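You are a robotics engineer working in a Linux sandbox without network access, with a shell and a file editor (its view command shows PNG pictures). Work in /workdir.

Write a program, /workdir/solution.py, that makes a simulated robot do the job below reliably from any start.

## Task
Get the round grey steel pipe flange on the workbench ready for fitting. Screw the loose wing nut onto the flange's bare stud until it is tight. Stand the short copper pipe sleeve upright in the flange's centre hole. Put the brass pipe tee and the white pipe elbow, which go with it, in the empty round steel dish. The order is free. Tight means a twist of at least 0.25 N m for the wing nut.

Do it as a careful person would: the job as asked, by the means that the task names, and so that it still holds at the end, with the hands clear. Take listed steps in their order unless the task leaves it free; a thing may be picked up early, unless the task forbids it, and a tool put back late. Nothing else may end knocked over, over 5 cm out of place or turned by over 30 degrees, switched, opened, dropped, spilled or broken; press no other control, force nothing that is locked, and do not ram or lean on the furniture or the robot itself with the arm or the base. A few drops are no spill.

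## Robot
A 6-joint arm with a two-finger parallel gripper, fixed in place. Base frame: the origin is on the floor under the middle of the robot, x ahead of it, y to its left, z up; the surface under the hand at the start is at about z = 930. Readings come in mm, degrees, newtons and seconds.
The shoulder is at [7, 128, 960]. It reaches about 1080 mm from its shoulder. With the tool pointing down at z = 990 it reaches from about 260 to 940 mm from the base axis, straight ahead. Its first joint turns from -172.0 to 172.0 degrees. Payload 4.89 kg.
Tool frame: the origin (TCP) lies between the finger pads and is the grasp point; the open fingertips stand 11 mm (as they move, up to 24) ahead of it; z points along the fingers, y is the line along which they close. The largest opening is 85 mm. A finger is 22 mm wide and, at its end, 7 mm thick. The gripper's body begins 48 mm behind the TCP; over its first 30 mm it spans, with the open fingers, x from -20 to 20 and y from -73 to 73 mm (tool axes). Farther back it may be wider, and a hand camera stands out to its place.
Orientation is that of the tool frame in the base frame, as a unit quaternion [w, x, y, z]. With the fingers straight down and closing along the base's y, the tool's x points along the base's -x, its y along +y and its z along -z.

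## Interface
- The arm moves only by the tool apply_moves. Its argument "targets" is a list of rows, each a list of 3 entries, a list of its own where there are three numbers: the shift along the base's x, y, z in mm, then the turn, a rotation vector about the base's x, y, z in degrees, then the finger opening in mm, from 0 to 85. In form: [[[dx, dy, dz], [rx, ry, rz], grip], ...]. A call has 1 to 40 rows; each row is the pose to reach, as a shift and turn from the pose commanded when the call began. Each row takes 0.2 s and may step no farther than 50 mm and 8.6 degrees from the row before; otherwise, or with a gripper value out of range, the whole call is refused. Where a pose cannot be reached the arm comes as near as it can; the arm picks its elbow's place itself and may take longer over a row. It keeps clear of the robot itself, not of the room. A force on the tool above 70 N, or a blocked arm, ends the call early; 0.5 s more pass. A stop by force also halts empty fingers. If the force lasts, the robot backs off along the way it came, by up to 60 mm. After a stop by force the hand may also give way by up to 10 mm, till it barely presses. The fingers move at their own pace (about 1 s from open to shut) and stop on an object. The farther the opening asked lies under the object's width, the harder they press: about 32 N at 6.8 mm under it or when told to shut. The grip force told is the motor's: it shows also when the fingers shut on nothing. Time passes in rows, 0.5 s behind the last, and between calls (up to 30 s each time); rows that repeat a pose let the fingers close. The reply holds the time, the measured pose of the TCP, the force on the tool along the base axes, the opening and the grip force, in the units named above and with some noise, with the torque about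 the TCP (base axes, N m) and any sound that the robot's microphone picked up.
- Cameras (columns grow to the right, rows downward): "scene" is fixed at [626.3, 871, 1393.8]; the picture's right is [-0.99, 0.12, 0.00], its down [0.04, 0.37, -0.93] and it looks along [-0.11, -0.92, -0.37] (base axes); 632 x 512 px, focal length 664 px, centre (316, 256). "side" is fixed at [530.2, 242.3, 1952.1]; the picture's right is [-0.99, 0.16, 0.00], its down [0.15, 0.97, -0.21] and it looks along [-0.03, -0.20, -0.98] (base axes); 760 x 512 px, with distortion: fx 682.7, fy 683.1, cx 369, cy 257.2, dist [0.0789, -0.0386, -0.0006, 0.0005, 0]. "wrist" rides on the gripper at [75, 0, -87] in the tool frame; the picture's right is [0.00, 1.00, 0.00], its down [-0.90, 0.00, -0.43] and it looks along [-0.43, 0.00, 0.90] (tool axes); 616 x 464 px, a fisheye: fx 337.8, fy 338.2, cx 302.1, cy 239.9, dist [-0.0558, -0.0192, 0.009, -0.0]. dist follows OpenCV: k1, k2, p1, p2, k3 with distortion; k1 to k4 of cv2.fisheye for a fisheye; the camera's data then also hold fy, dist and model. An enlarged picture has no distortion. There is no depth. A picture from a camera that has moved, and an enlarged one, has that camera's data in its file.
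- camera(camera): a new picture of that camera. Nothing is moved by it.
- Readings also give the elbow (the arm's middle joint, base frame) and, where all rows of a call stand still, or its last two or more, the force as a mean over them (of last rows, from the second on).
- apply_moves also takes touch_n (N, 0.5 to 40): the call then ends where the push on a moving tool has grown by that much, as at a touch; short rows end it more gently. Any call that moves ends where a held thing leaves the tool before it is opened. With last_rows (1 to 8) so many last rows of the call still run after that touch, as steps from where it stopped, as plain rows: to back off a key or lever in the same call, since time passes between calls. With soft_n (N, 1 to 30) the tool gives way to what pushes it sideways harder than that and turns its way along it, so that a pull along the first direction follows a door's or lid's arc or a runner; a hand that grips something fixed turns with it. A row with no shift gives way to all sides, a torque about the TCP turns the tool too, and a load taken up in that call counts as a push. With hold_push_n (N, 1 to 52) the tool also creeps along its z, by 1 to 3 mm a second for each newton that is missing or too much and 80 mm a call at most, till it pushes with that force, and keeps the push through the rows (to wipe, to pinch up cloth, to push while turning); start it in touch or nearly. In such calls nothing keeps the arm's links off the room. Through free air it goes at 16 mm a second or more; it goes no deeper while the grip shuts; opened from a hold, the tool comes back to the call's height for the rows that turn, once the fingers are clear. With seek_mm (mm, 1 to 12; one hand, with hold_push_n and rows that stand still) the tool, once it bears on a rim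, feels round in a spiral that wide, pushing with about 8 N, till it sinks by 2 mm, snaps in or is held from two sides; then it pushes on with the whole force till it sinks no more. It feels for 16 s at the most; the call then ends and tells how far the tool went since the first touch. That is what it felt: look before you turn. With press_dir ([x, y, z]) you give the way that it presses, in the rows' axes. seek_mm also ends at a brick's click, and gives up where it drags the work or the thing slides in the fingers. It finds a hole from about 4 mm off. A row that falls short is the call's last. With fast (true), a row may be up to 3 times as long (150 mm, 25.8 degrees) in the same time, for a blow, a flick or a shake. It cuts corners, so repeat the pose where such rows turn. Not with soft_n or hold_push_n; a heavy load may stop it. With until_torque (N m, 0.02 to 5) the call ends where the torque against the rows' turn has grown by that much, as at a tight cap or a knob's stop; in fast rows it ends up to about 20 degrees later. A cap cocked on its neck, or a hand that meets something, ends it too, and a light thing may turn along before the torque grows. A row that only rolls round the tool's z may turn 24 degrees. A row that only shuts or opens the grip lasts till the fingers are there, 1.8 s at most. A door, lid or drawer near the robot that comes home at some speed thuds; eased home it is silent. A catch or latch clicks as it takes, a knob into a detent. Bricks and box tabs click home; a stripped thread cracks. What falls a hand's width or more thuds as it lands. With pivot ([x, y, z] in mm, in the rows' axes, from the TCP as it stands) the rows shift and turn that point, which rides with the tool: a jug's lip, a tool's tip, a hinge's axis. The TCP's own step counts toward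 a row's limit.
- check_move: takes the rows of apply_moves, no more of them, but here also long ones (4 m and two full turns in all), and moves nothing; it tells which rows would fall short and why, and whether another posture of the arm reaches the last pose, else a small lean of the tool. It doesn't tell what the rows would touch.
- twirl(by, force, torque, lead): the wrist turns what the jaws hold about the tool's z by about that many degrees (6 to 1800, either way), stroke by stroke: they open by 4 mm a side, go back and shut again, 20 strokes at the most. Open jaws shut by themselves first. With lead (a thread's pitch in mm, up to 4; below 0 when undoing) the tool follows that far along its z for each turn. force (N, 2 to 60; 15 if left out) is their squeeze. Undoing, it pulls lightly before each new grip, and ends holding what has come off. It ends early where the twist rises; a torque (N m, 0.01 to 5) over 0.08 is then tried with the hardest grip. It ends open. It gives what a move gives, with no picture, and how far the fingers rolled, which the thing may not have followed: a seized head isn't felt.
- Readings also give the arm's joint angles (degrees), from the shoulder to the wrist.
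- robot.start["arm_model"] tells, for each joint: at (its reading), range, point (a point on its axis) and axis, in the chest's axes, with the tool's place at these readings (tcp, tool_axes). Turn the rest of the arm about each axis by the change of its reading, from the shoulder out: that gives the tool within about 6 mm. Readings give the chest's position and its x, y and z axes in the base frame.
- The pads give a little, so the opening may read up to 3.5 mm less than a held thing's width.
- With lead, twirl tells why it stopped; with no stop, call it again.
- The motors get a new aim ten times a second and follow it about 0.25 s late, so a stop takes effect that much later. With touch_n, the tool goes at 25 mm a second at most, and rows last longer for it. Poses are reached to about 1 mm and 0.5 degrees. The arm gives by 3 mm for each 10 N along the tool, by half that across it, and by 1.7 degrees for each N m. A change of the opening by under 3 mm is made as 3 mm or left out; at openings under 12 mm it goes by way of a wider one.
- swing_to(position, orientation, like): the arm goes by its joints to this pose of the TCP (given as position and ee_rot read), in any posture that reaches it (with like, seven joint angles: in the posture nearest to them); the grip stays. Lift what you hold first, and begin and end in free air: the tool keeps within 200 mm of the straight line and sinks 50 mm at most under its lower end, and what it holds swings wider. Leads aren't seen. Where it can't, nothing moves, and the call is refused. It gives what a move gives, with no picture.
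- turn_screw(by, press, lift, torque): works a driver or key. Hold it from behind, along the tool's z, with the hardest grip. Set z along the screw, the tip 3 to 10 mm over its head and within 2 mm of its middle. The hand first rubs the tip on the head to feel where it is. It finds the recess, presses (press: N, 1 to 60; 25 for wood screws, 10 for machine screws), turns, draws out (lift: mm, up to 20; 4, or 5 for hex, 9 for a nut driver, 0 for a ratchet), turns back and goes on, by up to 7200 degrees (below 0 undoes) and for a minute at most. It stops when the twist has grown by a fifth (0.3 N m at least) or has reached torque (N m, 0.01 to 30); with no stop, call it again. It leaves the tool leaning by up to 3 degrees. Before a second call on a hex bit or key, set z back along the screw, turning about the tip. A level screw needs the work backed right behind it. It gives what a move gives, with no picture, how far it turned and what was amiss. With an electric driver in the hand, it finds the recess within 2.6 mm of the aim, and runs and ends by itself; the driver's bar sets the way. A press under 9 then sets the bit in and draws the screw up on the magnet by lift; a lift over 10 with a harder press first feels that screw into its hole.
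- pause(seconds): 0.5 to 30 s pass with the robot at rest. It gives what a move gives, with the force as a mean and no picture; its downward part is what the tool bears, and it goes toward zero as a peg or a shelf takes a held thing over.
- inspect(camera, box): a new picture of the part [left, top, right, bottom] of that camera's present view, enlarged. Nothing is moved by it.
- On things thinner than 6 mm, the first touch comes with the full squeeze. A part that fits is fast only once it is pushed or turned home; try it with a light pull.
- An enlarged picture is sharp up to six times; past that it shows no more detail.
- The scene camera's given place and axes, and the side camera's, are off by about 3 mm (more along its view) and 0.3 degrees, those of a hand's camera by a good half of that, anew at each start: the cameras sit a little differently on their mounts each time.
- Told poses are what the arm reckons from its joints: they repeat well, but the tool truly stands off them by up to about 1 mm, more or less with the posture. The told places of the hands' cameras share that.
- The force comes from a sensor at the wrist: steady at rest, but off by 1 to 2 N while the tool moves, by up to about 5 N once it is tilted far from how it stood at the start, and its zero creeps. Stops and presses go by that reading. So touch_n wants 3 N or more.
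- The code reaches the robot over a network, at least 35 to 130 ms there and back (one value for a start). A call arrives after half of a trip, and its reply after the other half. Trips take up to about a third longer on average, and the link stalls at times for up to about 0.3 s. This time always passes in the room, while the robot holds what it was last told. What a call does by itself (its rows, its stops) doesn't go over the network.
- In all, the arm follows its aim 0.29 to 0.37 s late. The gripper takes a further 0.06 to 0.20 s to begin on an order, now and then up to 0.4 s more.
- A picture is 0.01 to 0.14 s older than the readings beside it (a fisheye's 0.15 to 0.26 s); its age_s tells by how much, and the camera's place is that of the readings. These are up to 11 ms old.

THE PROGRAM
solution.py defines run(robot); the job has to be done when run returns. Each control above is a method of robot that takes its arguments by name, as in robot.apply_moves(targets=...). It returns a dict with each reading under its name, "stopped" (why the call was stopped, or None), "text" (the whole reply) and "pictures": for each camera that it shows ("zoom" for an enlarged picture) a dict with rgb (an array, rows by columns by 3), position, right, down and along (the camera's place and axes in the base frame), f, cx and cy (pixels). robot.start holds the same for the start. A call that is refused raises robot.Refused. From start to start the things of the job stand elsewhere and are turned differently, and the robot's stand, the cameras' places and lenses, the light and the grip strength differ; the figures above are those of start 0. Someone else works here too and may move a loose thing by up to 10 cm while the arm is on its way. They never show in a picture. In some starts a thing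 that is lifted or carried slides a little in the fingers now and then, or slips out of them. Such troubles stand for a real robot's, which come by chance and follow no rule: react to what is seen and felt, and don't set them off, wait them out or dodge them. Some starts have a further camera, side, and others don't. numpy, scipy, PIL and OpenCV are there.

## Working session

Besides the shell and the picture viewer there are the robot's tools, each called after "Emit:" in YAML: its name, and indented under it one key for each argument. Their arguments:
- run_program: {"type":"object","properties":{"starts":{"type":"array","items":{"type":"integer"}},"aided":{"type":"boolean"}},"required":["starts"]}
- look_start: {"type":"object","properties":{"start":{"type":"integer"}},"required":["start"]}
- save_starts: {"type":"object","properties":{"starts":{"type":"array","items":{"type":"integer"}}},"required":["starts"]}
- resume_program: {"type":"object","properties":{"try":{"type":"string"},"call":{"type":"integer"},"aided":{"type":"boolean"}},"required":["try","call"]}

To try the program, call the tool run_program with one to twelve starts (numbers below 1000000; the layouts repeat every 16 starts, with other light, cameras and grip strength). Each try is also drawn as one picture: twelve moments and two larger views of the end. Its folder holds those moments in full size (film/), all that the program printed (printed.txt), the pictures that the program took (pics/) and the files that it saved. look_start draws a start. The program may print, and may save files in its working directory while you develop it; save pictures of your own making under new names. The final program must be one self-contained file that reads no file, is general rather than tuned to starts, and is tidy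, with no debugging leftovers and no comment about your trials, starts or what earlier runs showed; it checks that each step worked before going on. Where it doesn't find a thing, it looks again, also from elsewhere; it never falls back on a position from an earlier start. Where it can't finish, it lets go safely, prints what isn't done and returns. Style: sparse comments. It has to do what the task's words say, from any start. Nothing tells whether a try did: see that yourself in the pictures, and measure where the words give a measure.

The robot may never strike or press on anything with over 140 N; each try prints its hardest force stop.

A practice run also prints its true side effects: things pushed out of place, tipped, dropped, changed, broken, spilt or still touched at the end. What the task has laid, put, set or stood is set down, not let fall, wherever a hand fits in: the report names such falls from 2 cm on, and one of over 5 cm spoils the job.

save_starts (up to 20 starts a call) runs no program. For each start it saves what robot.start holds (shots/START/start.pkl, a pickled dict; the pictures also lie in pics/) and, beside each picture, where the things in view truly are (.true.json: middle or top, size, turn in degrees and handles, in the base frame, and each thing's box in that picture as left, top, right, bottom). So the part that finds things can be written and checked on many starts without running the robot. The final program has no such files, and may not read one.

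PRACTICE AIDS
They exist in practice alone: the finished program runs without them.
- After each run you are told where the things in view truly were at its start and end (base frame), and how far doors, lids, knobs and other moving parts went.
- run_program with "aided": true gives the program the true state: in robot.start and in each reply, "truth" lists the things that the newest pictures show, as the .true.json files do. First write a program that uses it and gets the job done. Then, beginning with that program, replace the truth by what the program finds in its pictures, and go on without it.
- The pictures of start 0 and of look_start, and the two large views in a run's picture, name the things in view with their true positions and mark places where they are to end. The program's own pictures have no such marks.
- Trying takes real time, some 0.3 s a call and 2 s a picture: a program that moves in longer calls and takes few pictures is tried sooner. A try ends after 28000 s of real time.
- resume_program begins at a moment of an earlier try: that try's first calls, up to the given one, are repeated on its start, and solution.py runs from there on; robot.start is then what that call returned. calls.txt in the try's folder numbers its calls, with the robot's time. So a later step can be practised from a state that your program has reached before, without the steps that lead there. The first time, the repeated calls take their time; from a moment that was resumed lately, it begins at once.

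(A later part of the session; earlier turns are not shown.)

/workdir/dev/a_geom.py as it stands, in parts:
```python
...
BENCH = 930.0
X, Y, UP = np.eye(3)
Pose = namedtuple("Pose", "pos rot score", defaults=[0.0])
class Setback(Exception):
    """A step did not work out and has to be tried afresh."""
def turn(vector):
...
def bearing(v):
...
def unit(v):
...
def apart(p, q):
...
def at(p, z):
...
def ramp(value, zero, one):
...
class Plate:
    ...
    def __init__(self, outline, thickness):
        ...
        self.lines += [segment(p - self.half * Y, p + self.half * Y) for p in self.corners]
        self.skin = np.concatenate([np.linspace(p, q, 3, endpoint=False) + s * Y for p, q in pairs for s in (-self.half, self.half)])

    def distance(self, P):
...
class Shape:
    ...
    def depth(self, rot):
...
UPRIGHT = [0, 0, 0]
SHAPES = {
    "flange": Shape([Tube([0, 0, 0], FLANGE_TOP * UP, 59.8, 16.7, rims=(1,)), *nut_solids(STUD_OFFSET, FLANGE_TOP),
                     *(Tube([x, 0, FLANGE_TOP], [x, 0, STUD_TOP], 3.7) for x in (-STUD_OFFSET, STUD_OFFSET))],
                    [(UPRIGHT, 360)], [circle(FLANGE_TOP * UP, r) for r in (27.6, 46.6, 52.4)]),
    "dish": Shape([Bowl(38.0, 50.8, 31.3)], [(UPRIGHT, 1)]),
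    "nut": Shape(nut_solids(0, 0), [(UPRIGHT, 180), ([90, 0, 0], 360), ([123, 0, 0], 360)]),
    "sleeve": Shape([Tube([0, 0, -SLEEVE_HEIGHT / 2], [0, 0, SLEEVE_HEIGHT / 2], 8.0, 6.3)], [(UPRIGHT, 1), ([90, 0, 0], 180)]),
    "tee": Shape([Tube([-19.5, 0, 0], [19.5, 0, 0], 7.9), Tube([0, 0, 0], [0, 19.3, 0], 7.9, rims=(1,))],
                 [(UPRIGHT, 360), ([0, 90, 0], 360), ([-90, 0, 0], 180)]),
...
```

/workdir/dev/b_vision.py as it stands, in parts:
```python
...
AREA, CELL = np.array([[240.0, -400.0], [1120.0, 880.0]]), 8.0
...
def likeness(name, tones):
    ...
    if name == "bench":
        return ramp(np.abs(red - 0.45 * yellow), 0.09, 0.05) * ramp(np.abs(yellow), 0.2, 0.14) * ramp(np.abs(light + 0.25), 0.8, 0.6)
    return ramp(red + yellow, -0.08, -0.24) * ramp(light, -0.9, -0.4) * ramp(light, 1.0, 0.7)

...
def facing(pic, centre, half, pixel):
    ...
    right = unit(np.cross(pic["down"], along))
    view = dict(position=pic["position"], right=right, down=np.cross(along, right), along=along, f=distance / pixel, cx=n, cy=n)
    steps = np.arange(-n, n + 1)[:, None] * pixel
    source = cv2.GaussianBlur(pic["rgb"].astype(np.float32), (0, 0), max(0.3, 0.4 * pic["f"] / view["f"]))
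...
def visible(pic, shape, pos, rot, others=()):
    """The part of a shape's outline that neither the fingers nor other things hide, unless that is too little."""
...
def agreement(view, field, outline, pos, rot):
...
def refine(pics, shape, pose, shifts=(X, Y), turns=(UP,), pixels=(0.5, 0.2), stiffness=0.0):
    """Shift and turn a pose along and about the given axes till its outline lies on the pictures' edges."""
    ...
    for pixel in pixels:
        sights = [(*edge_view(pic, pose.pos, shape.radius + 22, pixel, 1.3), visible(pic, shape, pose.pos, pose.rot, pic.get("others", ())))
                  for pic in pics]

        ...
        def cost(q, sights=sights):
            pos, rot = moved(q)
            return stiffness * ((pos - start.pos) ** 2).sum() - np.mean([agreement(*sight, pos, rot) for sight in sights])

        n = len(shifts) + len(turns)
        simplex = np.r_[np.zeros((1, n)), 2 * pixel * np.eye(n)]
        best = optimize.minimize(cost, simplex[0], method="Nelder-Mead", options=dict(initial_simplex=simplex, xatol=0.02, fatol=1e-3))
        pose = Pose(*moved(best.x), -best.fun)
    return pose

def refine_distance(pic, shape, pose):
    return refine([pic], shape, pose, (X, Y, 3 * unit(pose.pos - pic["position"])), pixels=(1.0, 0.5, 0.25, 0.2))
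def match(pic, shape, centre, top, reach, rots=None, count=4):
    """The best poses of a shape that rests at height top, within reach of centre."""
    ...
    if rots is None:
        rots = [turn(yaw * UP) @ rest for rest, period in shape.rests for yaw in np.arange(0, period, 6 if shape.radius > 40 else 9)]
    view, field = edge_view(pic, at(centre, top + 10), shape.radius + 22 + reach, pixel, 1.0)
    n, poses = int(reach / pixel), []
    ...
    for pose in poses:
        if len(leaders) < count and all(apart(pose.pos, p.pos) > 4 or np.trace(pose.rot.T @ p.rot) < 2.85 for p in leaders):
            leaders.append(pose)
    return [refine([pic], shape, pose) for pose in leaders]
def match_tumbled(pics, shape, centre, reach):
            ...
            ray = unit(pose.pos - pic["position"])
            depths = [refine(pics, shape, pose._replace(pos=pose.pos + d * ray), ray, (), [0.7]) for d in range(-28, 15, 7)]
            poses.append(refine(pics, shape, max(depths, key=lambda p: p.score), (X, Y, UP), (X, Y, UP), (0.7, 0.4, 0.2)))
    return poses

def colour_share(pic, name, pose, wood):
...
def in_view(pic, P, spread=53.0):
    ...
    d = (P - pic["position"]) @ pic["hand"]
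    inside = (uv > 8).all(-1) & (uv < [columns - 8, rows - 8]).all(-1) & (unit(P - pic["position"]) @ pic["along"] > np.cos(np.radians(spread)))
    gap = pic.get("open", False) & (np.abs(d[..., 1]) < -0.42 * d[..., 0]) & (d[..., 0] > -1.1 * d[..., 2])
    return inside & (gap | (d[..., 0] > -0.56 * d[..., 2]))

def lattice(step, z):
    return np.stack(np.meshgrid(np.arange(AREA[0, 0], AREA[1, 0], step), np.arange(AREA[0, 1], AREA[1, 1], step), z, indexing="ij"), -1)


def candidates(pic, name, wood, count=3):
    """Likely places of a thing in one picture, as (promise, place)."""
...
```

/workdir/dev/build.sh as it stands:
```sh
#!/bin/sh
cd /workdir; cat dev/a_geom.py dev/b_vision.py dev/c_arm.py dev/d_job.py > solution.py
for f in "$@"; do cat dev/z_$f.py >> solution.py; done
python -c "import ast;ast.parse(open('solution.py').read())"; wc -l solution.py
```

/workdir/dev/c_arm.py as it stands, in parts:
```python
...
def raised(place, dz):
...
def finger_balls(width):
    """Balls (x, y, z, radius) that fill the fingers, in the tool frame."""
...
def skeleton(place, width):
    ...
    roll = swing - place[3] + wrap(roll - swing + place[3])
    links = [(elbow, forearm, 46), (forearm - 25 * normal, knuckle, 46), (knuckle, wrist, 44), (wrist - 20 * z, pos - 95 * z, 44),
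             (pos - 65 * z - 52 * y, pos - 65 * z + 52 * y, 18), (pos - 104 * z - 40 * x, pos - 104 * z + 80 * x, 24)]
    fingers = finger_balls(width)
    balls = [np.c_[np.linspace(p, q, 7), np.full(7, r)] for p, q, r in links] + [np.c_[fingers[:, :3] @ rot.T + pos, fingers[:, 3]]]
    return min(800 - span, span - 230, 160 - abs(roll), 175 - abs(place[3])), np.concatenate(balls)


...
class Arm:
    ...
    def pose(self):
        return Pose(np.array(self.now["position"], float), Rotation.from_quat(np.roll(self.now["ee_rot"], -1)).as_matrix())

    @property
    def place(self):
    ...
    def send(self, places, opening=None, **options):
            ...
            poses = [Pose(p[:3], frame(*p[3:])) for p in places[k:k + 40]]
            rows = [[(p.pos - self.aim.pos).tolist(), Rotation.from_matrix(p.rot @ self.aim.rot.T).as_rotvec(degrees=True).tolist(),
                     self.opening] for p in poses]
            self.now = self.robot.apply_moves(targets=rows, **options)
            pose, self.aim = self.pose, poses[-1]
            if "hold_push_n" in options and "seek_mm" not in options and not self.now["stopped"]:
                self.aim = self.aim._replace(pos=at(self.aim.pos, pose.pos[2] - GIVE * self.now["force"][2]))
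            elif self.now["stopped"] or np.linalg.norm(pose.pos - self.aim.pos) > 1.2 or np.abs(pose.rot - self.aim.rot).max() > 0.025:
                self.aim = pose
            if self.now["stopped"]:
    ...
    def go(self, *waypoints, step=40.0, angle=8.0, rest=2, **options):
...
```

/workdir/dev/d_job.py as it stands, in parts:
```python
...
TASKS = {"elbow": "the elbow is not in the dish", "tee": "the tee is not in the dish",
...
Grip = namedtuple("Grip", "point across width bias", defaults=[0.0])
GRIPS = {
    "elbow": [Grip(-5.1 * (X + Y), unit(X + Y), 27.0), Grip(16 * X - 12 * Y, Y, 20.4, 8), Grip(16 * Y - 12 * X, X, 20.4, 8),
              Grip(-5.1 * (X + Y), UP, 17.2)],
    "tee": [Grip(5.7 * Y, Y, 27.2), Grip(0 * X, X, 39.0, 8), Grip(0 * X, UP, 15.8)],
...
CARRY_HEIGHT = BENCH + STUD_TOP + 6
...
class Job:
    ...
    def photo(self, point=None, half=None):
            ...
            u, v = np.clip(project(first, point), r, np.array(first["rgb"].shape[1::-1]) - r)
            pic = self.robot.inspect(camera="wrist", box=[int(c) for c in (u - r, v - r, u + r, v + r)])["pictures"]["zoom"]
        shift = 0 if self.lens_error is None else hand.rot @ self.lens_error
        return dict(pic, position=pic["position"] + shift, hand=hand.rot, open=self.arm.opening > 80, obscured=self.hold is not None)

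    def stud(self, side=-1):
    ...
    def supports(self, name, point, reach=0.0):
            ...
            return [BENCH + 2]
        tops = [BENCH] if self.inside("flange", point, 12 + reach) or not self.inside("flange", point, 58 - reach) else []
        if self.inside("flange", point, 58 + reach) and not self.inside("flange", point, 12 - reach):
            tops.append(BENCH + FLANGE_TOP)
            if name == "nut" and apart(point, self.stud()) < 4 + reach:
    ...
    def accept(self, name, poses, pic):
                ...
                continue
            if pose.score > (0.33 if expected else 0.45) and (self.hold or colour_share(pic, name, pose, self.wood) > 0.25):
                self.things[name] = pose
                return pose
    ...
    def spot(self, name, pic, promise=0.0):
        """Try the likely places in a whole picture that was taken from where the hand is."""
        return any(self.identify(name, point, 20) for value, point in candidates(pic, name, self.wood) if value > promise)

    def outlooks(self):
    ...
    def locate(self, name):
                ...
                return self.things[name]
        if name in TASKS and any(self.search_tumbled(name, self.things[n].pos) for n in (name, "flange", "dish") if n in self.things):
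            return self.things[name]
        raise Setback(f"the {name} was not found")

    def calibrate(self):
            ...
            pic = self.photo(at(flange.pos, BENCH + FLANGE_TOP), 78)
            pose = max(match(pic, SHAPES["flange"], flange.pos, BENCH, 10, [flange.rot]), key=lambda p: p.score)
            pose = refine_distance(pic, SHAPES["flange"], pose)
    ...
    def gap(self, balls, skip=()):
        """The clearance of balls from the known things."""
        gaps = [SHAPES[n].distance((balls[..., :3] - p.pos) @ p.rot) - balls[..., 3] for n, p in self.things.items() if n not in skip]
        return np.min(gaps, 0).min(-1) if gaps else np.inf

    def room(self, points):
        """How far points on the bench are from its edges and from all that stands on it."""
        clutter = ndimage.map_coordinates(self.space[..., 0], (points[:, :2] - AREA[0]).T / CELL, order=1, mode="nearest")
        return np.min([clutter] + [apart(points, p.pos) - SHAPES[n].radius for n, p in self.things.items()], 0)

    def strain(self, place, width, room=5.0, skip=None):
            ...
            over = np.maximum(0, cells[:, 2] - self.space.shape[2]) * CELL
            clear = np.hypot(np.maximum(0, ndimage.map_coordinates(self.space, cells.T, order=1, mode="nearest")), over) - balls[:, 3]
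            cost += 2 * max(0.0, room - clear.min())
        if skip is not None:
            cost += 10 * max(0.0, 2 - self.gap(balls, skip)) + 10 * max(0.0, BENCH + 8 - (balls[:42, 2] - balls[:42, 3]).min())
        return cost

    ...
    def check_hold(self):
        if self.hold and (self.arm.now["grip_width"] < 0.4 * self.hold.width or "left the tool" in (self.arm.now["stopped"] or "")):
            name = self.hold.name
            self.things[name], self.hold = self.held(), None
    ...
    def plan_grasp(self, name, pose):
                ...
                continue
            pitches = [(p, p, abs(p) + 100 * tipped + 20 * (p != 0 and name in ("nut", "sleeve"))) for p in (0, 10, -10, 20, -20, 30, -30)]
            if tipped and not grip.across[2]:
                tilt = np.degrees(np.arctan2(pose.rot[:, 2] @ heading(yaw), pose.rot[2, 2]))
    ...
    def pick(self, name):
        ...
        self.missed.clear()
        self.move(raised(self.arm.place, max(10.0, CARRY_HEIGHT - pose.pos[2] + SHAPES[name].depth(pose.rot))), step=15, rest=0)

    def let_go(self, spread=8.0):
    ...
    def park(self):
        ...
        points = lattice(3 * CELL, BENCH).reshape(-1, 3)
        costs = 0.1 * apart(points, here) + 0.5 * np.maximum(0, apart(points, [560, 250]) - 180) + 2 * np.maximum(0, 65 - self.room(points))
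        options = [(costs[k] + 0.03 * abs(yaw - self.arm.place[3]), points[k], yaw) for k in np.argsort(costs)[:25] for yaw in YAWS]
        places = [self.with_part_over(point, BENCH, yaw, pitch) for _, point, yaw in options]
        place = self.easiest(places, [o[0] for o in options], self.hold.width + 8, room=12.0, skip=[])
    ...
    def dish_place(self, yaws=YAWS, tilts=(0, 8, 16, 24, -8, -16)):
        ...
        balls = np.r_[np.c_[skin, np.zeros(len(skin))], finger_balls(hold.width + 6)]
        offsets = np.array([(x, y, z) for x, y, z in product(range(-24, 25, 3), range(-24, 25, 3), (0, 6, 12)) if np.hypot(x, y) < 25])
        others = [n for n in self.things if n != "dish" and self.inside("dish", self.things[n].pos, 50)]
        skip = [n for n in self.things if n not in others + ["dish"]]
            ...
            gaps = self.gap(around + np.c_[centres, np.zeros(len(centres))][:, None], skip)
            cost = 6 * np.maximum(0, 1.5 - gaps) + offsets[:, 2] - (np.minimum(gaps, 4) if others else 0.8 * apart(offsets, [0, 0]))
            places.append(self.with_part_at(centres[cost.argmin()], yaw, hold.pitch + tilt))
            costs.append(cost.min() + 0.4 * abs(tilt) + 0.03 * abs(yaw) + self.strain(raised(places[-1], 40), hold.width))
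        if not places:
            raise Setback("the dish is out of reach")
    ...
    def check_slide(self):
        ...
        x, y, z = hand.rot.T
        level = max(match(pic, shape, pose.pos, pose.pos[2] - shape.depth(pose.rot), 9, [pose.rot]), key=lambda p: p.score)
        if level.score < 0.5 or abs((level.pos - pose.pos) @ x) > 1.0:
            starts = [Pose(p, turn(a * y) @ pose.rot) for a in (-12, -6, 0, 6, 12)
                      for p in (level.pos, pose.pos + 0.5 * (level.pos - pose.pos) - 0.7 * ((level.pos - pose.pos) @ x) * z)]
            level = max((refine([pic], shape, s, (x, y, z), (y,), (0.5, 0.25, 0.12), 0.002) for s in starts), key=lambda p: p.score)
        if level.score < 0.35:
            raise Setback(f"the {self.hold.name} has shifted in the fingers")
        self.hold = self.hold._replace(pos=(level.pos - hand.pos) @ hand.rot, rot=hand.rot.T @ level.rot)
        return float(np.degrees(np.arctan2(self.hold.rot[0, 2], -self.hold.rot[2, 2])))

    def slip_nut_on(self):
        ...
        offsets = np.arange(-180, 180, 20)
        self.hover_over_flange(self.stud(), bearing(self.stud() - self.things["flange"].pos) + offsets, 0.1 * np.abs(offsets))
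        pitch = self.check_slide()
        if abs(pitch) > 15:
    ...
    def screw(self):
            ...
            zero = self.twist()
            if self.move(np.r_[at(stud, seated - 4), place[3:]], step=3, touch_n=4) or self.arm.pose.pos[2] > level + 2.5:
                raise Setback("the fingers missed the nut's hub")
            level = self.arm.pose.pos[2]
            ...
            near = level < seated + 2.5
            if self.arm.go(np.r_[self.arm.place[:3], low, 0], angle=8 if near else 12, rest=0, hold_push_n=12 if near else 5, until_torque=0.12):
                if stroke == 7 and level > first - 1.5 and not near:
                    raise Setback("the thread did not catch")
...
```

```bash
cd /workdir && cp -r dev dev_bak4 && python - <<'E'
def sub(f, pairs):
    p='dev/'+f; s=open(p).read()
    for a,b in pairs:
        assert s.count(a)==1,(f,a,s.count(a))
        s=s.replace(a,b)
    open(p,'w').write(s)
sub('a_geom.py',[
("""        self.skin = np.concatenate([np.linspace(p, q, 3, endpoint=False) + s * Y for p, q in pairs for s in (-self.half, self.half)])
""","""        rim = np.concatenate([np.linspace(p, q, 3, endpoint=False) for p, q in pairs])
        self.skin = np.r_[rim - self.half * Y, rim + self.half * Y]
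"""),
("""8.0, 6.3)], [(UPRIGHT, 1), ([90, 0, 0], 180)]),""","""8.0, 6.3)],
                    [(UPRIGHT, 1), ([90, 0, 0], 180)]),"""),
])
sub('b_vision.py',[
("""        return ramp(np.abs(red - 0.45 * yellow), 0.09, 0.05) * ramp(np.abs(yellow), 0.2, 0.14) * ramp(np.abs(light + 0.25), 0.8, 0.6)
""","""        hue = ramp(np.abs(red - 0.45 * yellow), 0.09, 0.05) * ramp(np.abs(yellow), 0.2, 0.14)
        return hue * ramp(np.abs(light + 0.25), 0.8, 0.6)
"""),
("""along=along, f=distance / pixel, cx=n, cy=n)""","""along=along,
                f=distance / pixel, cx=n, cy=n)"""),
("""1.3), visible(pic, shape, pose.pos, pose.rot, pic.get("others", ())))
                  for pic in pics]""","""1.3),
                   visible(pic, shape, pose.pos, pose.rot, pic.get("others", ()))) for pic in pics]"""),
("""            return stiffness * ((pos - start.pos) ** 2).sum() - np.mean([agreement(*sight, pos, rot) for sight in sights])
""","""            score = np.mean([agreement(*sight, pos, rot) for sight in sights])
            return stiffness * ((pos - start.pos) ** 2).sum() - score
"""),
("""method="Nelder-Mead", options=""","""method="Nelder-Mead",
                                 options="""),
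("""        rots = [turn(yaw * UP) @ rest for rest, period in shape.rests for yaw in np.arange(0, period, 6 if shape.radius > 40 else 9)]
""","""        step = 6 if shape.radius > 40 else 9
        rots = [turn(yaw * UP) @ rest for rest, period in shape.rests for yaw in np.arange(0, period, step)]
"""),
("""        if len(leaders) < count and all(apart(pose.pos, p.pos) > 4 or np.trace(pose.rot.T @ p.rot) < 2.85 for p in leaders):
""","""        distinct = all(apart(pose.pos, p.pos) > 4 or np.trace(pose.rot.T @ p.rot) < 2.85 for p in leaders)
        if distinct and len(leaders) < count:
"""),
("""            depths = [refine(pics, shape, pose._replace(pos=pose.pos + d * ray), ray, (), [0.7]) for d in range(-28, 15, 7)]
            poses.append(refine(pics, shape, max(depths, key=lambda p: p.score), (X, Y, UP), (X, Y, UP), (0.7, 0.4, 0.2)))
""","""            pose = best_of(refine(pics, shape, Pose(pose.pos + d * ray, pose.rot), ray, (), [0.7])
                           for d in range(-28, 15, 7))
            poses.append(refine(pics, shape, pose, (X, Y, UP), (X, Y, UP), (0.7, 0.4, 0.2)))
"""),
("""def refine_distance(""","""def best_of(poses):
    return max(poses, key=lambda p: p.score)


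def refine_distance("""),
("""    inside = (uv > 8).all(-1) & (uv < [columns - 8, rows - 8]).all(-1) & (unit(P - pic["position"]) @ pic["along"] > np.cos(np.radians(spread)))
""","""    inside = (uv > 8).all(-1) & (uv < [columns - 8, rows - 8]).all(-1)
    inside &= unit(P - pic["position"]) @ pic["along"] > np.cos(np.radians(spread))
"""),
("""    return np.stack(np.meshgrid(np.arange(AREA[0, 0], AREA[1, 0], step), np.arange(AREA[0, 1], AREA[1, 1], step), z, indexing="ij"), -1)
""","""    return np.stack(np.meshgrid(*(np.arange(low, high, step) for low, high in AREA.T), z, indexing="ij"), -1)
"""),
])
sub('c_arm.py',[
("""(knuckle, wrist, 44), (wrist - 20 * z, pos - 95 * z, 44),
             (pos - 65 * z - 52 * y, pos - 65 * z + 52 * y, 18), (pos - 104 * z - 40 * x, pos - 104 * z + 80 * x, 24)]
""","""(knuckle, wrist, 44),
             (wrist - 20 * z, pos - 95 * z, 44), (pos - 65 * z - 52 * y, pos - 65 * z + 52 * y, 18),
             (pos - 104 * z - 40 * x, pos - 104 * z + 80 * x, 24)]
"""),
("""for p, q, r in links] + [np.c_[fingers[:, :3] @ rot.T + pos, fingers[:, 3]]]
""","""for p, q, r in links]
    balls.append(np.c_[fingers[:, :3] @ rot.T + pos, fingers[:, 3]])
"""),
("""        return Pose(np.array(self.now["position"], float), Rotation.from_quat(np.roll(self.now["ee_rot"], -1)).as_matrix())
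""","""        rot = Rotation.from_quat(np.roll(self.now["ee_rot"], -1)).as_matrix()
        return Pose(np.array(self.now["position"], float), rot)
"""),
("""            rows = [[(p.pos - self.aim.pos).tolist(), Rotation.from_matrix(p.rot @ self.aim.rot.T).as_rotvec(degrees=True).tolist(),
                     self.opening] for p in poses]
""","""            turns = [Rotation.from_matrix(p.rot @ self.aim.rot.T).as_rotvec(degrees=True) for p in poses]
            rows = [[(p.pos - self.aim.pos).tolist(), t.tolist(), self.opening] for p, t in zip(poses, turns)]
"""),
("""            if "hold_push_n" in options and""","""            astray = np.linalg.norm(pose.pos - self.aim.pos) > 1.2 or np.abs(pose.rot - self.aim.rot).max() > 0.025
            if "hold_push_n" in options and"""),
("""            elif self.now["stopped"] or np.linalg.norm(pose.pos - self.aim.pos) > 1.2 or np.abs(pose.rot - self.aim.rot).max() > 0.025:
""","""            elif self.now["stopped"] or astray:
"""),
])
sub('d_job.py',[
("""    "elbow": [Grip(-5.1 * (X + Y), unit(X + Y), 27.0), Grip(16 * X - 12 * Y, Y, 20.4, 8), Grip(16 * Y - 12 * X, X, 20.4, 8),
              Grip(-5.1 * (X + Y), UP, 17.2)],""","""    "elbow": [Grip(-5.1 * (X + Y), unit(X + Y), 27.0), Grip(-5.1 * (X + Y), UP, 17.2),
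              Grip(16 * X - 12 * Y, Y, 20.4, 8), Grip(16 * Y - 12 * X, X, 20.4, 8)],"""),
("""            pic = self.robot.inspect(camera="wrist", box=[int(c) for c in (u - r, v - r, u + r, v + r)])["pictures"]["zoom"]
""","""            box = [int(c) for c in (u - r, v - r, u + r, v + r)]
            pic = self.robot.inspect(camera="wrist", box=box)["pictures"]["zoom"]
"""),
("""hand=hand.rot, open=self.arm.opening > 80, obscured""","""hand=hand.rot,
                    open=self.arm.opening > 80, obscured"""),
("""        tops = [BENCH] if self.inside("flange", point, 12 + reach) or not self.inside("flange", point, 58 - reach) else []
        if self.inside("flange", point, 58 + reach) and not self.inside("flange", point, 12 - reach):
""","""        radius = apart(point, self.things["flange"].pos) if "flange" in self.things else np.inf
        tops = [] if 12 + reach <= radius < 58 - reach else [BENCH]
        if 12 - reach <= radius < 58 + reach:
"""),
("""            if pose.score > (0.33 if expected else 0.45) and (self.hold or colour_share(pic, name, pose, self.wood) > 0.25):
""","""            fits = pose.score > (0.33 if expected else 0.45)
            if fits and (self.hold or colour_share(pic, name, pose, self.wood) > 0.25):
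"""),
("""        return any(self.identify(name, point, 20) for value, point in candidates(pic, name, self.wood) if value > promise)
""","""        points = [point for value, point in candidates(pic, name, self.wood) if value > promise]
        return any(self.identify(name, point, 20) for point in points)
"""),
("""        if name in TASKS and any(self.search_tumbled(name, self.things[n].pos) for n in (name, "flange", "dish") if n in self.things):
            return self.things[name]
""","""        for near in (name, "flange", "dish"):
            if name in TASKS and near in self.things and self.search_tumbled(name, self.things[near].pos):
                return self.things[name]
"""),
("""max(match(pic, SHAPES["flange"], flange.pos, BENCH, 10, [flange.rot]), key=lambda p: p.score)""","""best_of(match(pic, SHAPES["flange"], flange.pos, BENCH, 10, [flange.rot]))"""),
("""- balls[..., 3] for n, p in self.things.items() if n not in skip]""","""- balls[..., 3]
                for n, p in self.things.items() if n not in skip]"""),
("""        clutter = ndimage.map_coordinates(self.space[..., 0], (points[:, :2] - AREA[0]).T / CELL, order=1, mode="nearest")
""","""        cells = (points[:, :2] - AREA[0]) / CELL
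        clutter = ndimage.map_coordinates(self.space[..., 0], cells.T, order=1, mode="nearest")
"""),
("""            clear = np.hypot(np.maximum(0, ndimage.map_coordinates(self.space, cells.T, order=1, mode="nearest")), over) - balls[:, 3]
            cost += 2 * max(0.0, room - clear.min())
""","""            beside = np.maximum(0, ndimage.map_coordinates(self.space, cells.T, order=1, mode="nearest"))
            cost += 2 * max(0.0, room - (np.hypot(beside, over) - balls[:, 3]).min())
"""),
("""            cost += 10 * max(0.0, 2 - self.gap(balls, skip)) + 10 * max(0.0, BENCH + 8 - (balls[:42, 2] - balls[:42, 3]).min())
""","""            body = balls[:-len(finger_balls(width))]
            cost += 10 * max(0.0, 2 - self.gap(balls, skip)) + 10 * max(0.0, BENCH + 8 - min(body[:, 2] - body[:, 3]))
"""),
("""        if self.hold and (self.arm.now["grip_width"] < 0.4 * self.hold.width or "left the tool" in (self.arm.now["stopped"] or "")):
""","""        now = self.arm.now
        if self.hold and (now["grip_width"] < 0.4 * self.hold.width or "left the tool" in (now["stopped"] or "")):
"""),
("""(p != 0 and name in ("nut", "sleeve"))) for p in (0, 10, -10, 20, -20, 30, -30)]""","""(p != 0 and name in ("nut", "sleeve")))
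                       for p in (0, 10, -10, 20, -20, 30, -30)]"""),
("""        self.move(raised(self.arm.place, max(10.0, CARRY_HEIGHT - pose.pos[2] + SHAPES[name].depth(pose.rot))), step=15, rest=0)
""","""        lift = max(10.0, CARRY_HEIGHT - pose.pos[2] + SHAPES[name].depth(pose.rot))
        self.move(raised(self.arm.place, lift), step=15, rest=0)
"""),
("""- 180) + 2 * np.maximum(0, 65 - self.room(points))
""","""- 180)
        costs += 2 * np.maximum(0, 65 - self.room(points))
"""),
("""points[k], yaw) for k in np.argsort(costs)[:25] for yaw in YAWS]""","""points[k], yaw)
                   for k in np.argsort(costs)[:25] for yaw in YAWS]"""),
("""        offsets = np.array([(x, y, z) for x, y, z in product(range(-24, 25, 3), range(-24, 25, 3), (0, 6, 12)) if np.hypot(x, y) < 25])
""","""        offsets = np.array(list(product(range(-24, 25, 3), range(-24, 25, 3), (0, 6, 12))))
        offsets = offsets[apart(offsets, [0, 0]) < 25]
"""),
("""            cost = 6 * np.maximum(0, 1.5 - gaps) + offsets[:, 2] - (np.minimum(gaps, 4) if others else 0.8 * apart(offsets, [0, 0]))
""","""            merit = np.minimum(gaps, 4) if others else 0.8 * apart(offsets, [0, 0])
            cost = 6 * np.maximum(0, 1.5 - gaps) + offsets[:, 2] - merit
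"""),
("""            costs.append(cost.min() + 0.4 * abs(tilt) + 0.03 * abs(yaw) + self.strain(raised(places[-1], 40), hold.width))
""","""            effort = 0.4 * abs(tilt) + 0.03 * abs(yaw) + self.strain(raised(places[-1], 40), hold.width)
            costs.append(cost.min() + effort)
"""),
("""        level = max(match(pic, shape, pose.pos, pose.pos[2] - shape.depth(pose.rot), 9, [pose.rot]), key=lambda p: p.score)
        if level.score < 0.5 or abs((level.pos - pose.pos) @ x) > 1.0:
            starts = [Pose(p, turn(a * y) @ pose.rot) for a in (-12, -6, 0, 6, 12)
                      for p in (level.pos, pose.pos + 0.5 * (level.pos - pose.pos) - 0.7 * ((level.pos - pose.pos) @ x) * z)]
            level = max((refine([pic], shape, s, (x, y, z), (y,), (0.5, 0.25, 0.12), 0.002) for s in starts), key=lambda p: p.score)
        if level.score < 0.35:
            raise Setback(f"the {self.hold.name} has shifted in the fingers")
        self.hold = self.hold._replace(pos=(level.pos - hand.pos) @ hand.rot, rot=hand.rot.T @ level.rot)
""","""        seen = best_of(match(pic, shape, pose.pos, pose.pos[2] - shape.depth(pose.rot), 9, [pose.rot]))
        shift = seen.pos - pose.pos
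        if seen.score < 0.5 or abs(shift @ x) > 1.0:
            guesses = [Pose(pose.pos + d, turn(a * y) @ pose.rot) for a in (-12, -6, 0, 6, 12)
                       for d in (shift, 0.5 * shift - 0.7 * (shift @ x) * z)]
            seen = best_of(refine([pic], shape, guess, (x, y, z), (y,), (0.5, 0.25, 0.12), 0.002) for guess in guesses)
        if seen.score < 0.35:
            raise Setback(f"the {self.hold.name} has shifted in the fingers")
        self.hold = self.hold._replace(pos=(seen.pos - hand.pos) @ hand.rot, rot=hand.rot.T @ seen.rot)
"""),
("""        self.hover_over_flange(self.stud(), bearing(self.stud() - self.things["flange"].pos) + offsets, 0.1 * np.abs(offsets))
""","""        outward = bearing(self.stud() - self.things["flange"].pos)
        self.hover_over_flange(self.stud(), outward + offsets, 0.1 * np.abs(offsets))
"""),
("""            if self.move(np.r_[at(stud, seated - 4), place[3:]], step=3, touch_n=4) or self.arm.pose.pos[2] > level + 2.5:
""","""            untouched = self.move(np.r_[at(stud, seated - 4), place[3:]], step=3, touch_n=4)
            if untouched or self.arm.pose.pos[2] > level + 2.5:
"""),
("""            if self.arm.go(np.r_[self.arm.place[:3], low, 0], angle=8 if near else 12, rest=0, hold_push_n=12 if near else 5, until_torque=0.12):
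""","""            pace = dict(angle=8, hold_push_n=12) if near else dict(angle=12, hold_push_n=5)
            if self.arm.go(np.r_[self.arm.place[:3], low, 0], rest=0, until_torque=0.12, **pace):
"""),
])
E
dev/build.sh; awk 'length>120 {print FNR": "length}' solution.py; dev/build.sh debug
```

```text
1168 solution.py
1240 solution.py
```

Emit:
run_program:
  starts: [51,40,53,38,19,20]
  aided: true

```text
start 51: the program ran to its end; ended at 424 s after 209 calls; force stops 0; side effects: none; picture: runs/024_start51/film.png
truly, at the start (base frame, mm): steel flange middle [637.0, 249.0, 950.0], turned -120.0 degrees; copper coupling middle [527.0, 345.0, 940.0], turned -98.0 degrees; plastic elbow middle [421.0, 103.0, 940.0], turned 105.0 degrees; parts dish middle [810.0, 20.0, 946.0], turned 180.0 degrees; brass tee middle [435.0, 496.0, 938.0], turned 70.0 degrees; drafting lamp post middle [337.0, -220.0, 1198.0], turned to 0.0 degrees (shut -60.0, open 60.0); joint compound pail bail middle [525.0, -493.0, 1177.0], turned to -0.0 degrees (shut 0.0, open 248.0); drafting lamp switch middle [325.0, -172.0, 960.0], turned to -0.0 degrees (shut 0.0, open 50.0); water pump pliers middle [649.0, -51.0, 938.0], turned -120.0 degrees
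truly, at the end (base frame, mm): steel flange middle [637.0, 249.0, 950.0], turned -120.0 degrees; copper coupling middle [638.0, 248.0, 940.0], turned -37.0 degrees; plastic elbow middle [808.0, 1.0, 944.0], turned 132.0 degrees; parts dish middle [810.0, 20.0, 946.0], turned 180.0 degrees; brass tee middle [806.0, 36.0, 942.0], turned 126.0 degrees; wing nut middle [655.0, 280.0, 956.0], turned -111.0 degrees; wing nut middle [619.0, 218.0, 955.0], turned -120.0 degrees; bulb tester switch middle [739.0, 280.0, 958.0], turned to -0.0 degrees (shut 0.0, open 50.0); bulb tester middle [810.0, 280.0, 986.0], turned -90.0 degrees; bulb tester plug middle [951.0, 200.0, 1168.0], turned -90.0 degrees; cross-head screwdriver middle [630.0, 460.0, 942.0], turned -85.0 degrees; bulb tester cord middle [920.0, 206.0, 1012.0]; light bulb middle [910.0, 80.0, 989.0], turned 180.0 degrees; water pump pliers middle [649.0, -51.0, 938.0], turned -120.0 degrees; bulb stand middle [910.0, 80.0, 952.0], turned 180.0 degrees
truly, parts that move: drafting lamp post turns from -60 (shut) to 60 (open) degrees: 0 at the start, 0 to 0 on the way, 0 at the end; joint compound pail bail turns from 0 (shut) to 248 (open) degrees: -0 at the start, -0 to -0 on the way, -0 at the end; drafting lamp switch turns from 0 (shut) to 50 (open) degrees: -0 at the start, -0 to -0 on the way, -0 at the end; bulb tester switch turns from 0 (shut) to 50 (open) degrees: -0 at the start, -0 to -0 on the way, -0 at the end; right wood screw slides from 0 (shut) to 20 (open) mm: 0 at the start, 0 to 0 on the way, 0 at the end; middle wood screw slides from 0 (shut) to 20 (open) mm: 0 at the start, 0 to 0 on the way, 0 at the end; left wood screw slides from 0 (shut) to 20 (open) mm: 0 at the start, 0 to 0 on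 the way, 0 at the end; cordless screwdriver bit turns from 0 (shut) to 360 (open) degrees: -0 at the start, -0 to -0 on the way, -0 at the end
All done.

start 40: the program ran to its end; ended at 407 s after 207 calls; force stops 0; side effects: none; picture: runs/024_start40/film.png
truly, at the start (base frame, mm): steel flange middle [478.0, 205.0, 950.0], turned 79.0 degrees; copper coupling middle [719.0, 329.0, 940.0], turned -89.0 degrees; plastic elbow middle [619.0, 256.0, 940.0], turned -87.0 degrees; parts dish middle [860.0, 70.0, 946.0], turned 180.0 degrees; brass tee middle [613.0, 359.0, 938.0], turned -103.0 degrees; drafting lamp post middle [387.0, -170.0, 1198.0], turned to 0.0 degrees (shut -60.0, open 60.0); drafting lamp switch middle [375.0, -122.0, 960.0], turned to -0.0 degrees (shut 0.0, open 50.0); joint compound pail bail middle [575.0, -443.0, 1177.0], turned to -0.0 degrees (shut 0.0, open 248.0)
truly, at the end (base frame, mm): steel flange middle [478.0, 204.0, 950.0], turned 78.0 degrees; copper coupling middle [479.0, 203.0, 940.0], turned -9.0 degrees; plastic elbow middle [859.0, 88.0, 944.0], turned -45.0 degrees; parts dish middle [858.0, 69.0, 946.0], turned -179.0 degrees; brass tee middle [852.0, 53.0, 942.0], turned 54.0 degrees; wing nut middle [485.0, 239.0, 955.0], turned 78.0 degrees; wing nut middle [471.0, 169.0, 956.0], turned 86.0 degrees; bulb tester switch middle [789.0, 330.0, 958.0], turned to -0.0 degrees (shut 0.0, open 50.0); water pump pliers middle [699.0, -1.0, 938.0], turned -120.0 degrees; cross-head screwdriver middle [680.0, 510.0, 942.0], turned -85.0 degrees; bulb tester middle [860.0, 330.0, 986.0], turned -90.0 degrees
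truly, parts that move: drafting lamp post turns from -60 (shut) to 60 (open) degrees: 0 at the start, 0 to 0 on the way, 0 at the end; drafting lamp switch turns from 0 (shut) to 50 (open) degrees: -0 at the start, -0 to -0 on the way, -0 at the end; joint compound pail bail turns from 0 (shut) to 248 (open) degrees: -0 at the start, -0 to -0 on the way, -0 at the end; bulb tester switch turns from 0 (shut) to 50 (open) degrees: -0 at the start, -0 to -0 on the way, -0 at the end; right wood screw slides from 0 (shut) to 20 (open) mm: 0 at the start, 0 to 0 on the way, 0 at the end; middle wood screw slides from 0 (shut) to 20 (open) mm: 0 at the start, 0 to 0 on the way, 0 at the end; left wood screw slides from 0 (shut) to 20 (open) mm: 0 at the start, 0 to 0 on the way, 0 at the end; cordless screwdriver bit turns from 0 (shut) to 360 (open) degrees: -0 at the start, -0 to -0 on the way, -0 at the end
All done.

start 53: the program ran to its end; ended at 446 s after 204 calls; force stops 0; side effects: none; picture: runs/024_start53/film.png
truly, at the start (base frame, mm): steel flange middle [704.0, 234.0, 950.0], turned -64.0 degrees; copper coupling middle [372.0, 217.0, 940.0], turned 72.0 degrees; plastic elbow middle [377.0, 123.0, 940.0], turned -94.0 degrees; parts dish middle [860.0, 20.0, 946.0], turned 180.0 degrees; brass tee middle [535.0, 555.0, 938.0], turned -161.0 degrees; drafting lamp post middle [387.0, -220.0, 1198.0], turned to 0.0 degrees (shut -60.0, open 60.0); drafting lamp switch middle [375.0, -172.0, 960.0], turned to -0.0 degrees (shut 0.0, open 50.0); joint compound pail bail middle [575.0, -493.0, 1177.0], turned to -0.0 degrees (shut 0.0, open 248.0)
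truly, at the end (base frame, mm): steel flange middle [703.0, 234.0, 950.0], turned -63.0 degrees; copper coupling middle [704.0, 233.0, 940.0], turned 10.0 degrees; plastic elbow middle [860.0, 38.0, 944.0], turned -46.0 degrees; parts dish middle [859.0, 19.0, 946.0], turned 180.0 degrees; brass tee middle [853.0, 3.0, 942.0], turned 53.0 degrees; wing nut middle [719.0, 202.0, 955.0], turned -63.0 degrees; water pump pliers middle [699.0, -51.0, 938.0], turned -120.0 degrees; wing nut middle [687.0, 266.0, 956.0], turned -54.0 degrees; bulb tester switch middle [789.0, 280.0, 958.0], turned to -0.0 degrees (shut 0.0, open 50.0); bulb tester middle [860.0, 280.0, 986.0], turned -90.0 degrees; bulb tester plug middle [1001.0, 200.0, 1168.0], turned -90.0 degrees; light bulb middle [960.0, 80.0, 989.0], turned 180.0 degrees; lid middle [900.0, -160.0, 1064.0], turned -100.0 degrees; bulb tester cord middle [970.0, 206.0, 1012.0]; drafting lamp post middle [387.0, -220.0, 1198.0], turned to 0.0 degrees (shut -60.0, open 60.0); bulb stand middle [960.0, 80.0, 952.0], turned 180.0 degrees
truly, parts that move: drafting lamp post turns from -60 (shut) to 60 (open) degrees: 0 at the start, 0 to 0 on the way, 0 at the end; drafting lamp switch turns from 0 (shut) to 50 (open) degrees: -0 at the start, -0 to -0 on the way, -0 at the end; joint compound pail bail turns from 0 (shut) to 248 (open) degrees: -0 at the start, -0 to -0 on the way, -0 at the end; bulb tester switch turns from 0 (shut) to 50 (open) degrees: -0 at the start, -0 to -0 on the way, -0 at the end; right wood screw slides from 0 (shut) to 20 (open) mm: 0 at the start, 0 to 0 on the way, 0 at the end; middle wood screw slides from 0 (shut) to 20 (open) mm: 0 at the start, 0 to 0 on the way, 0 at the end;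 left wood screw slides from 0 (shut) to 20 (open) mm: 0 at the start, 0 to 0 on the way, 0 at the end; cordless screwdriver bit turns from 0 (shut) to 360 (open) degrees: -0 at the start, -0 to -0 on the way, -0 at the end
All done.

start 38: the program ran to its end; ended at 526 s after 269 calls; force stops 0; side effects: none; picture: runs/024_start38/film.png
truly, at the start (base frame, mm): steel flange middle [690.0, 159.0, 950.0], turned 70.0 degrees; copper coupling middle [437.0, 99.0, 940.0], turned -66.0 degrees; plastic elbow middle [423.0, -22.0, 940.0], turned 127.0 degrees; parts dish middle [860.0, 20.0, 946.0], turned 180.0 degrees; brass tee middle [494.0, 190.0, 938.0], turned -141.0 degrees; drafting lamp post middle [387.0, -220.0, 1198.0], turned to 0.0 degrees (shut -60.0, open 60.0); drafting lamp switch middle [375.0, -172.0, 960.0], turned to -0.0 degrees (shut 0.0, open 50.0); joint compound pail bail middle [575.0, -493.0, 1177.0], turned to -0.0 degrees (shut 0.0, open 248.0)
truly, at the end (base frame, mm): steel flange middle [690.0, 158.0, 950.0], turned 69.0 degrees; copper coupling middle [690.0, 158.0, 940.0], turned 12.0 degrees; plastic elbow middle [859.0, 4.0, 944.0], turned 138.0 degrees; parts dish middle [859.0, 23.0, 946.0], turned -180.0 degrees; brass tee middle [849.0, 40.0, 946.0], turned 120.0 degrees; bulb tester plug middle [1001.0, 200.0, 1168.0], turned -90.0 degrees; wing nut middle [677.0, 125.0, 956.0], turned 77.0 degrees; light bulb middle [960.0, 80.0, 989.0], turned 180.0 degrees; wing nut middle [703.0, 192.0, 955.0], turned 69.0 degrees; bulb tester cord middle [970.0, 206.0, 1012.0]; bulb tester switch middle [789.0, 280.0, 958.0], turned to -0.0 degrees (shut 0.0, open 50.0); bulb tester middle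 [860.0, 280.0, 986.0], turned -90.0 degrees; water pump pliers middle [699.0, -51.0, 938.0], turned -120.0 degrees; bulb stand middle [960.0, 80.0, 952.0], turned 180.0 degrees; lid middle [900.0, -160.0, 1064.0], turned -100.0 degrees; lid middle [1000.0, -130.0, 1064.0], turned -100.0 degrees
truly, parts that move: drafting lamp post turns from -60 (shut) to 60 (open) degrees: 0 at the start, 0 to 0 on the way, 0 at the end; drafting lamp switch turns from 0 (shut) to 50 (open) degrees: -0 at the start, -0 to -0 on the way, -0 at the end; joint compound pail bail turns from 0 (shut) to 248 (open) degrees: -0 at the start, -0 to -0 on the way, -0 at the end; bulb tester switch turns from 0 (shut) to 50 (open) degrees: -0 at the start, -0 to -0 on the way, -0 at the end; right wood screw slides from 0 (shut) to 20 (open) mm: 0 at the start, 0 to 0 on the way, 0 at the end; middle wood screw slides from 0 (shut) to 20 (open) mm: 0 at the start, 0 to 0 on the way, 0 at the end; left wood screw slides from 0 (shut) to 20 (open) mm: 0 at the start, 0 to 0 on the way, 0 at the end; right nail slides from 0 (shut) to 26 (open) mm: 0 at the start, 0 to 0 on the way, 0 at the end
Setback: the tee has moved.
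Setback: the nut slipped out.
Setback: the sleeve slipped out.
Setback: the sleeve slipped out.
All done.

start 19: the program ran to its end; ended at 422 s after 209 calls; force stops 0; side effects: none; picture: runs/024_start19/film.png
truly, at the start (base frame, mm): steel flange middle [637.0, 249.0, 950.0], turned -120.0 degrees; copper coupling middle [527.0, 345.0, 940.0], turned -98.0 degrees; plastic elbow middle [421.0, 103.0, 940.0], turned 105.0 degrees; parts dish middle [810.0, 20.0, 946.0], turned 180.0 degrees; brass tee middle [435.0, 496.0, 938.0], turned 70.0 degrees; drafting lamp post middle [337.0, -220.0, 1198.0], turned to 0.0 degrees (shut -60.0, open 60.0); drafting lamp switch middle [325.0, -172.0, 960.0], turned to -0.0 degrees (shut 0.0, open 50.0); joint compound pail bail middle [525.0, -493.0, 1177.0], turned to -0.0 degrees (shut 0.0, open 248.0); water pump pliers middle [649.0, -51.0, 938.0], turned -120.0 degrees
truly, at the end (base frame, mm): steel flange middle [637.0, 249.0, 950.0], turned -120.0 degrees; copper coupling middle [638.0, 249.0, 940.0], turned -47.0 degrees; plastic elbow middle [809.0, 1.0, 945.0], turned 136.0 degrees; parts dish middle [810.0, 20.0, 946.0], turned -180.0 degrees; brass tee middle [804.0, 37.0, 942.0], turned 127.0 degrees; wing nut middle [655.0, 280.0, 956.0], turned -112.0 degrees; wing nut middle [619.0, 218.0, 955.0], turned -120.0 degrees; bulb tester switch middle [739.0, 280.0, 958.0], turned to -0.0 degrees (shut 0.0, open 50.0); bulb tester middle [810.0, 280.0, 986.0], turned -90.0 degrees; bulb tester plug middle [951.0, 200.0, 1168.0], turned -90.0 degrees; cross-head screwdriver middle [630.0, 460.0, 942.0], turned -85.0 degrees; bulb tester cord middle [920.0, 206.0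, 1012.0]; light bulb middle [910.0, 80.0, 989.0], turned 180.0 degrees; water pump pliers middle [649.0, -51.0, 938.0], turned -120.0 degrees; bulb stand middle [910.0, 80.0, 952.0], turned 180.0 degrees; cordless screwdriver bit middle [891.0, 540.0, 964.0], turned to -0.0 degrees (shut 0.0, open 360.0)
truly, parts that move: drafting lamp post turns from -60 (shut) to 60 (open) degrees: 0 at the start, 0 to 0 on the way, 0 at the end; drafting lamp switch turns from 0 (shut) to 50 (open) degrees: -0 at the start, -0 to -0 on the way, -0 at the end; joint compound pail bail turns from 0 (shut) to 248 (open) degrees: -0 at the start, -0 to -0 on the way, -0 at the end; bulb tester switch turns from 0 (shut) to 50 (open) degrees: -0 at the start, -0 to -0 on the way, -0 at the end; right wood screw slides from 0 (shut) to 20 (open) mm: 0 at the start, 0 to 0 on the way, 0 at the end; middle wood screw slides from 0 (shut) to 20 (open) mm: 0 at the start, 0 to 0 on the way, 0 at the end; left wood screw slides from 0 (shut) to 20 (open) mm: 0 at the start, 0 to 0 on the way, 0 at the end; cordless screwdriver bit turns from 0 (shut) to 360 (open) degrees: -0 at the start, -0 to -0 on the way, -0 at the end
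All done.

start 20: the program ran to its end; ended at 485 s after 227 calls; force stops 0; side effects: none; picture: runs/024_start20/film.png
truly, at the start (base frame, mm): steel flange middle [712.0, 253.0, 950.0], turned -138.0 degrees; copper coupling middle [502.0, 295.0, 940.0], turned -162.0 degrees; plastic elbow middle [426.0, -76.0, 940.0], turned 58.0 degrees; parts dish middle [910.0, 20.0, 946.0], turned 180.0 degrees; brass tee middle [502.0, 464.0, 938.0], turned -121.0 degrees; drafting lamp post middle [437.0, -220.0, 1198.0], turned to 0.0 degrees (shut -60.0, open 60.0); drafting lamp switch middle [425.0, -172.0, 960.0], turned to -0.0 degrees (shut 0.0, open 50.0); joint compound pail bail middle [625.0, -493.0, 1177.0], turned to -0.0 degrees (shut 0.0, open 248.0); water pump pliers middle [749.0, -51.0, 938.0], turned -120.0 degrees
truly, at the end (base frame, mm): steel flange middle [712.0, 252.0, 950.0], turned -139.0 degrees; copper coupling middle [713.0, 252.0, 940.0], turned -141.0 degrees; plastic elbow middle [912.0, 1.0, 944.0], turned 141.0 degrees; parts dish middle [910.0, 20.0, 946.0], turned -180.0 degrees; brass tee middle [899.0, 32.0, 942.0], turned -104.0 degrees; bulb tester switch middle [839.0, 280.0, 958.0], turned to -0.0 degrees (shut 0.0, open 50.0); wing nut middle [739.0, 276.0, 956.0], turned -129.0 degrees; bulb tester middle [910.0, 280.0, 986.0], turned -90.0 degrees; wing nut middle [685.0, 229.0, 955.0], turned -139.0 degrees; bulb tester plug middle [1051.0, 200.0, 1168.0], turned -90.0 degrees; bench light switch middle [1040.0, 400.0, 1234.0], turned to -0.0 degrees (shut 0.0, open 50.0); bulb tester cord middle [1020.0, 206.0, 1012.0]; cross-head screwdriver middle [730.0, 460.0, 942.0], turned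 -85.0 degrees; light bulb middle [1010.0, 80.0, 989.0], turned 180.0 degrees; bulb stand middle [1010.0, 80.0, 952.0], turned 180.0 degrees; water pump pliers middle [749.0, -51.0, 938.0], turned -120.0 degrees
truly, parts that move: drafting lamp post turns from -60 (shut) to 60 (open) degrees: 0 at the start, 0 to 0 on the way, 0 at the end; drafting lamp switch turns from 0 (shut) to 50 (open) degrees: -0 at the start, -0 to -0 on the way, -0 at the end; joint compound pail bail turns from 0 (shut) to 248 (open) degrees: -0 at the start, -0 to -0 on the way, -0 at the end; bulb tester switch turns from 0 (shut) to 50 (open) degrees: -0 at the start, -0 to -0 on the way, -0 at the end; right wood screw slides from 0 (shut) to 20 (open) mm: 0 at the start, 0 to 0 on the way, 0 at the end; middle wood screw slides from 0 (shut) to 20 (open) mm: 0 at the start, 0 to 0 on the way, 0 at the end; left wood screw slides from 0 (shut) to 20 (open) mm: 0 at the start, 0 to 0 on the way, 0 at the end; cordless screwdriver bit turns from 0 (shut) to 360 (open) degrees: -0 at the start, -0 to -0 on the way, -0 at the end
Setback: the tee slipped out.
All done.
```

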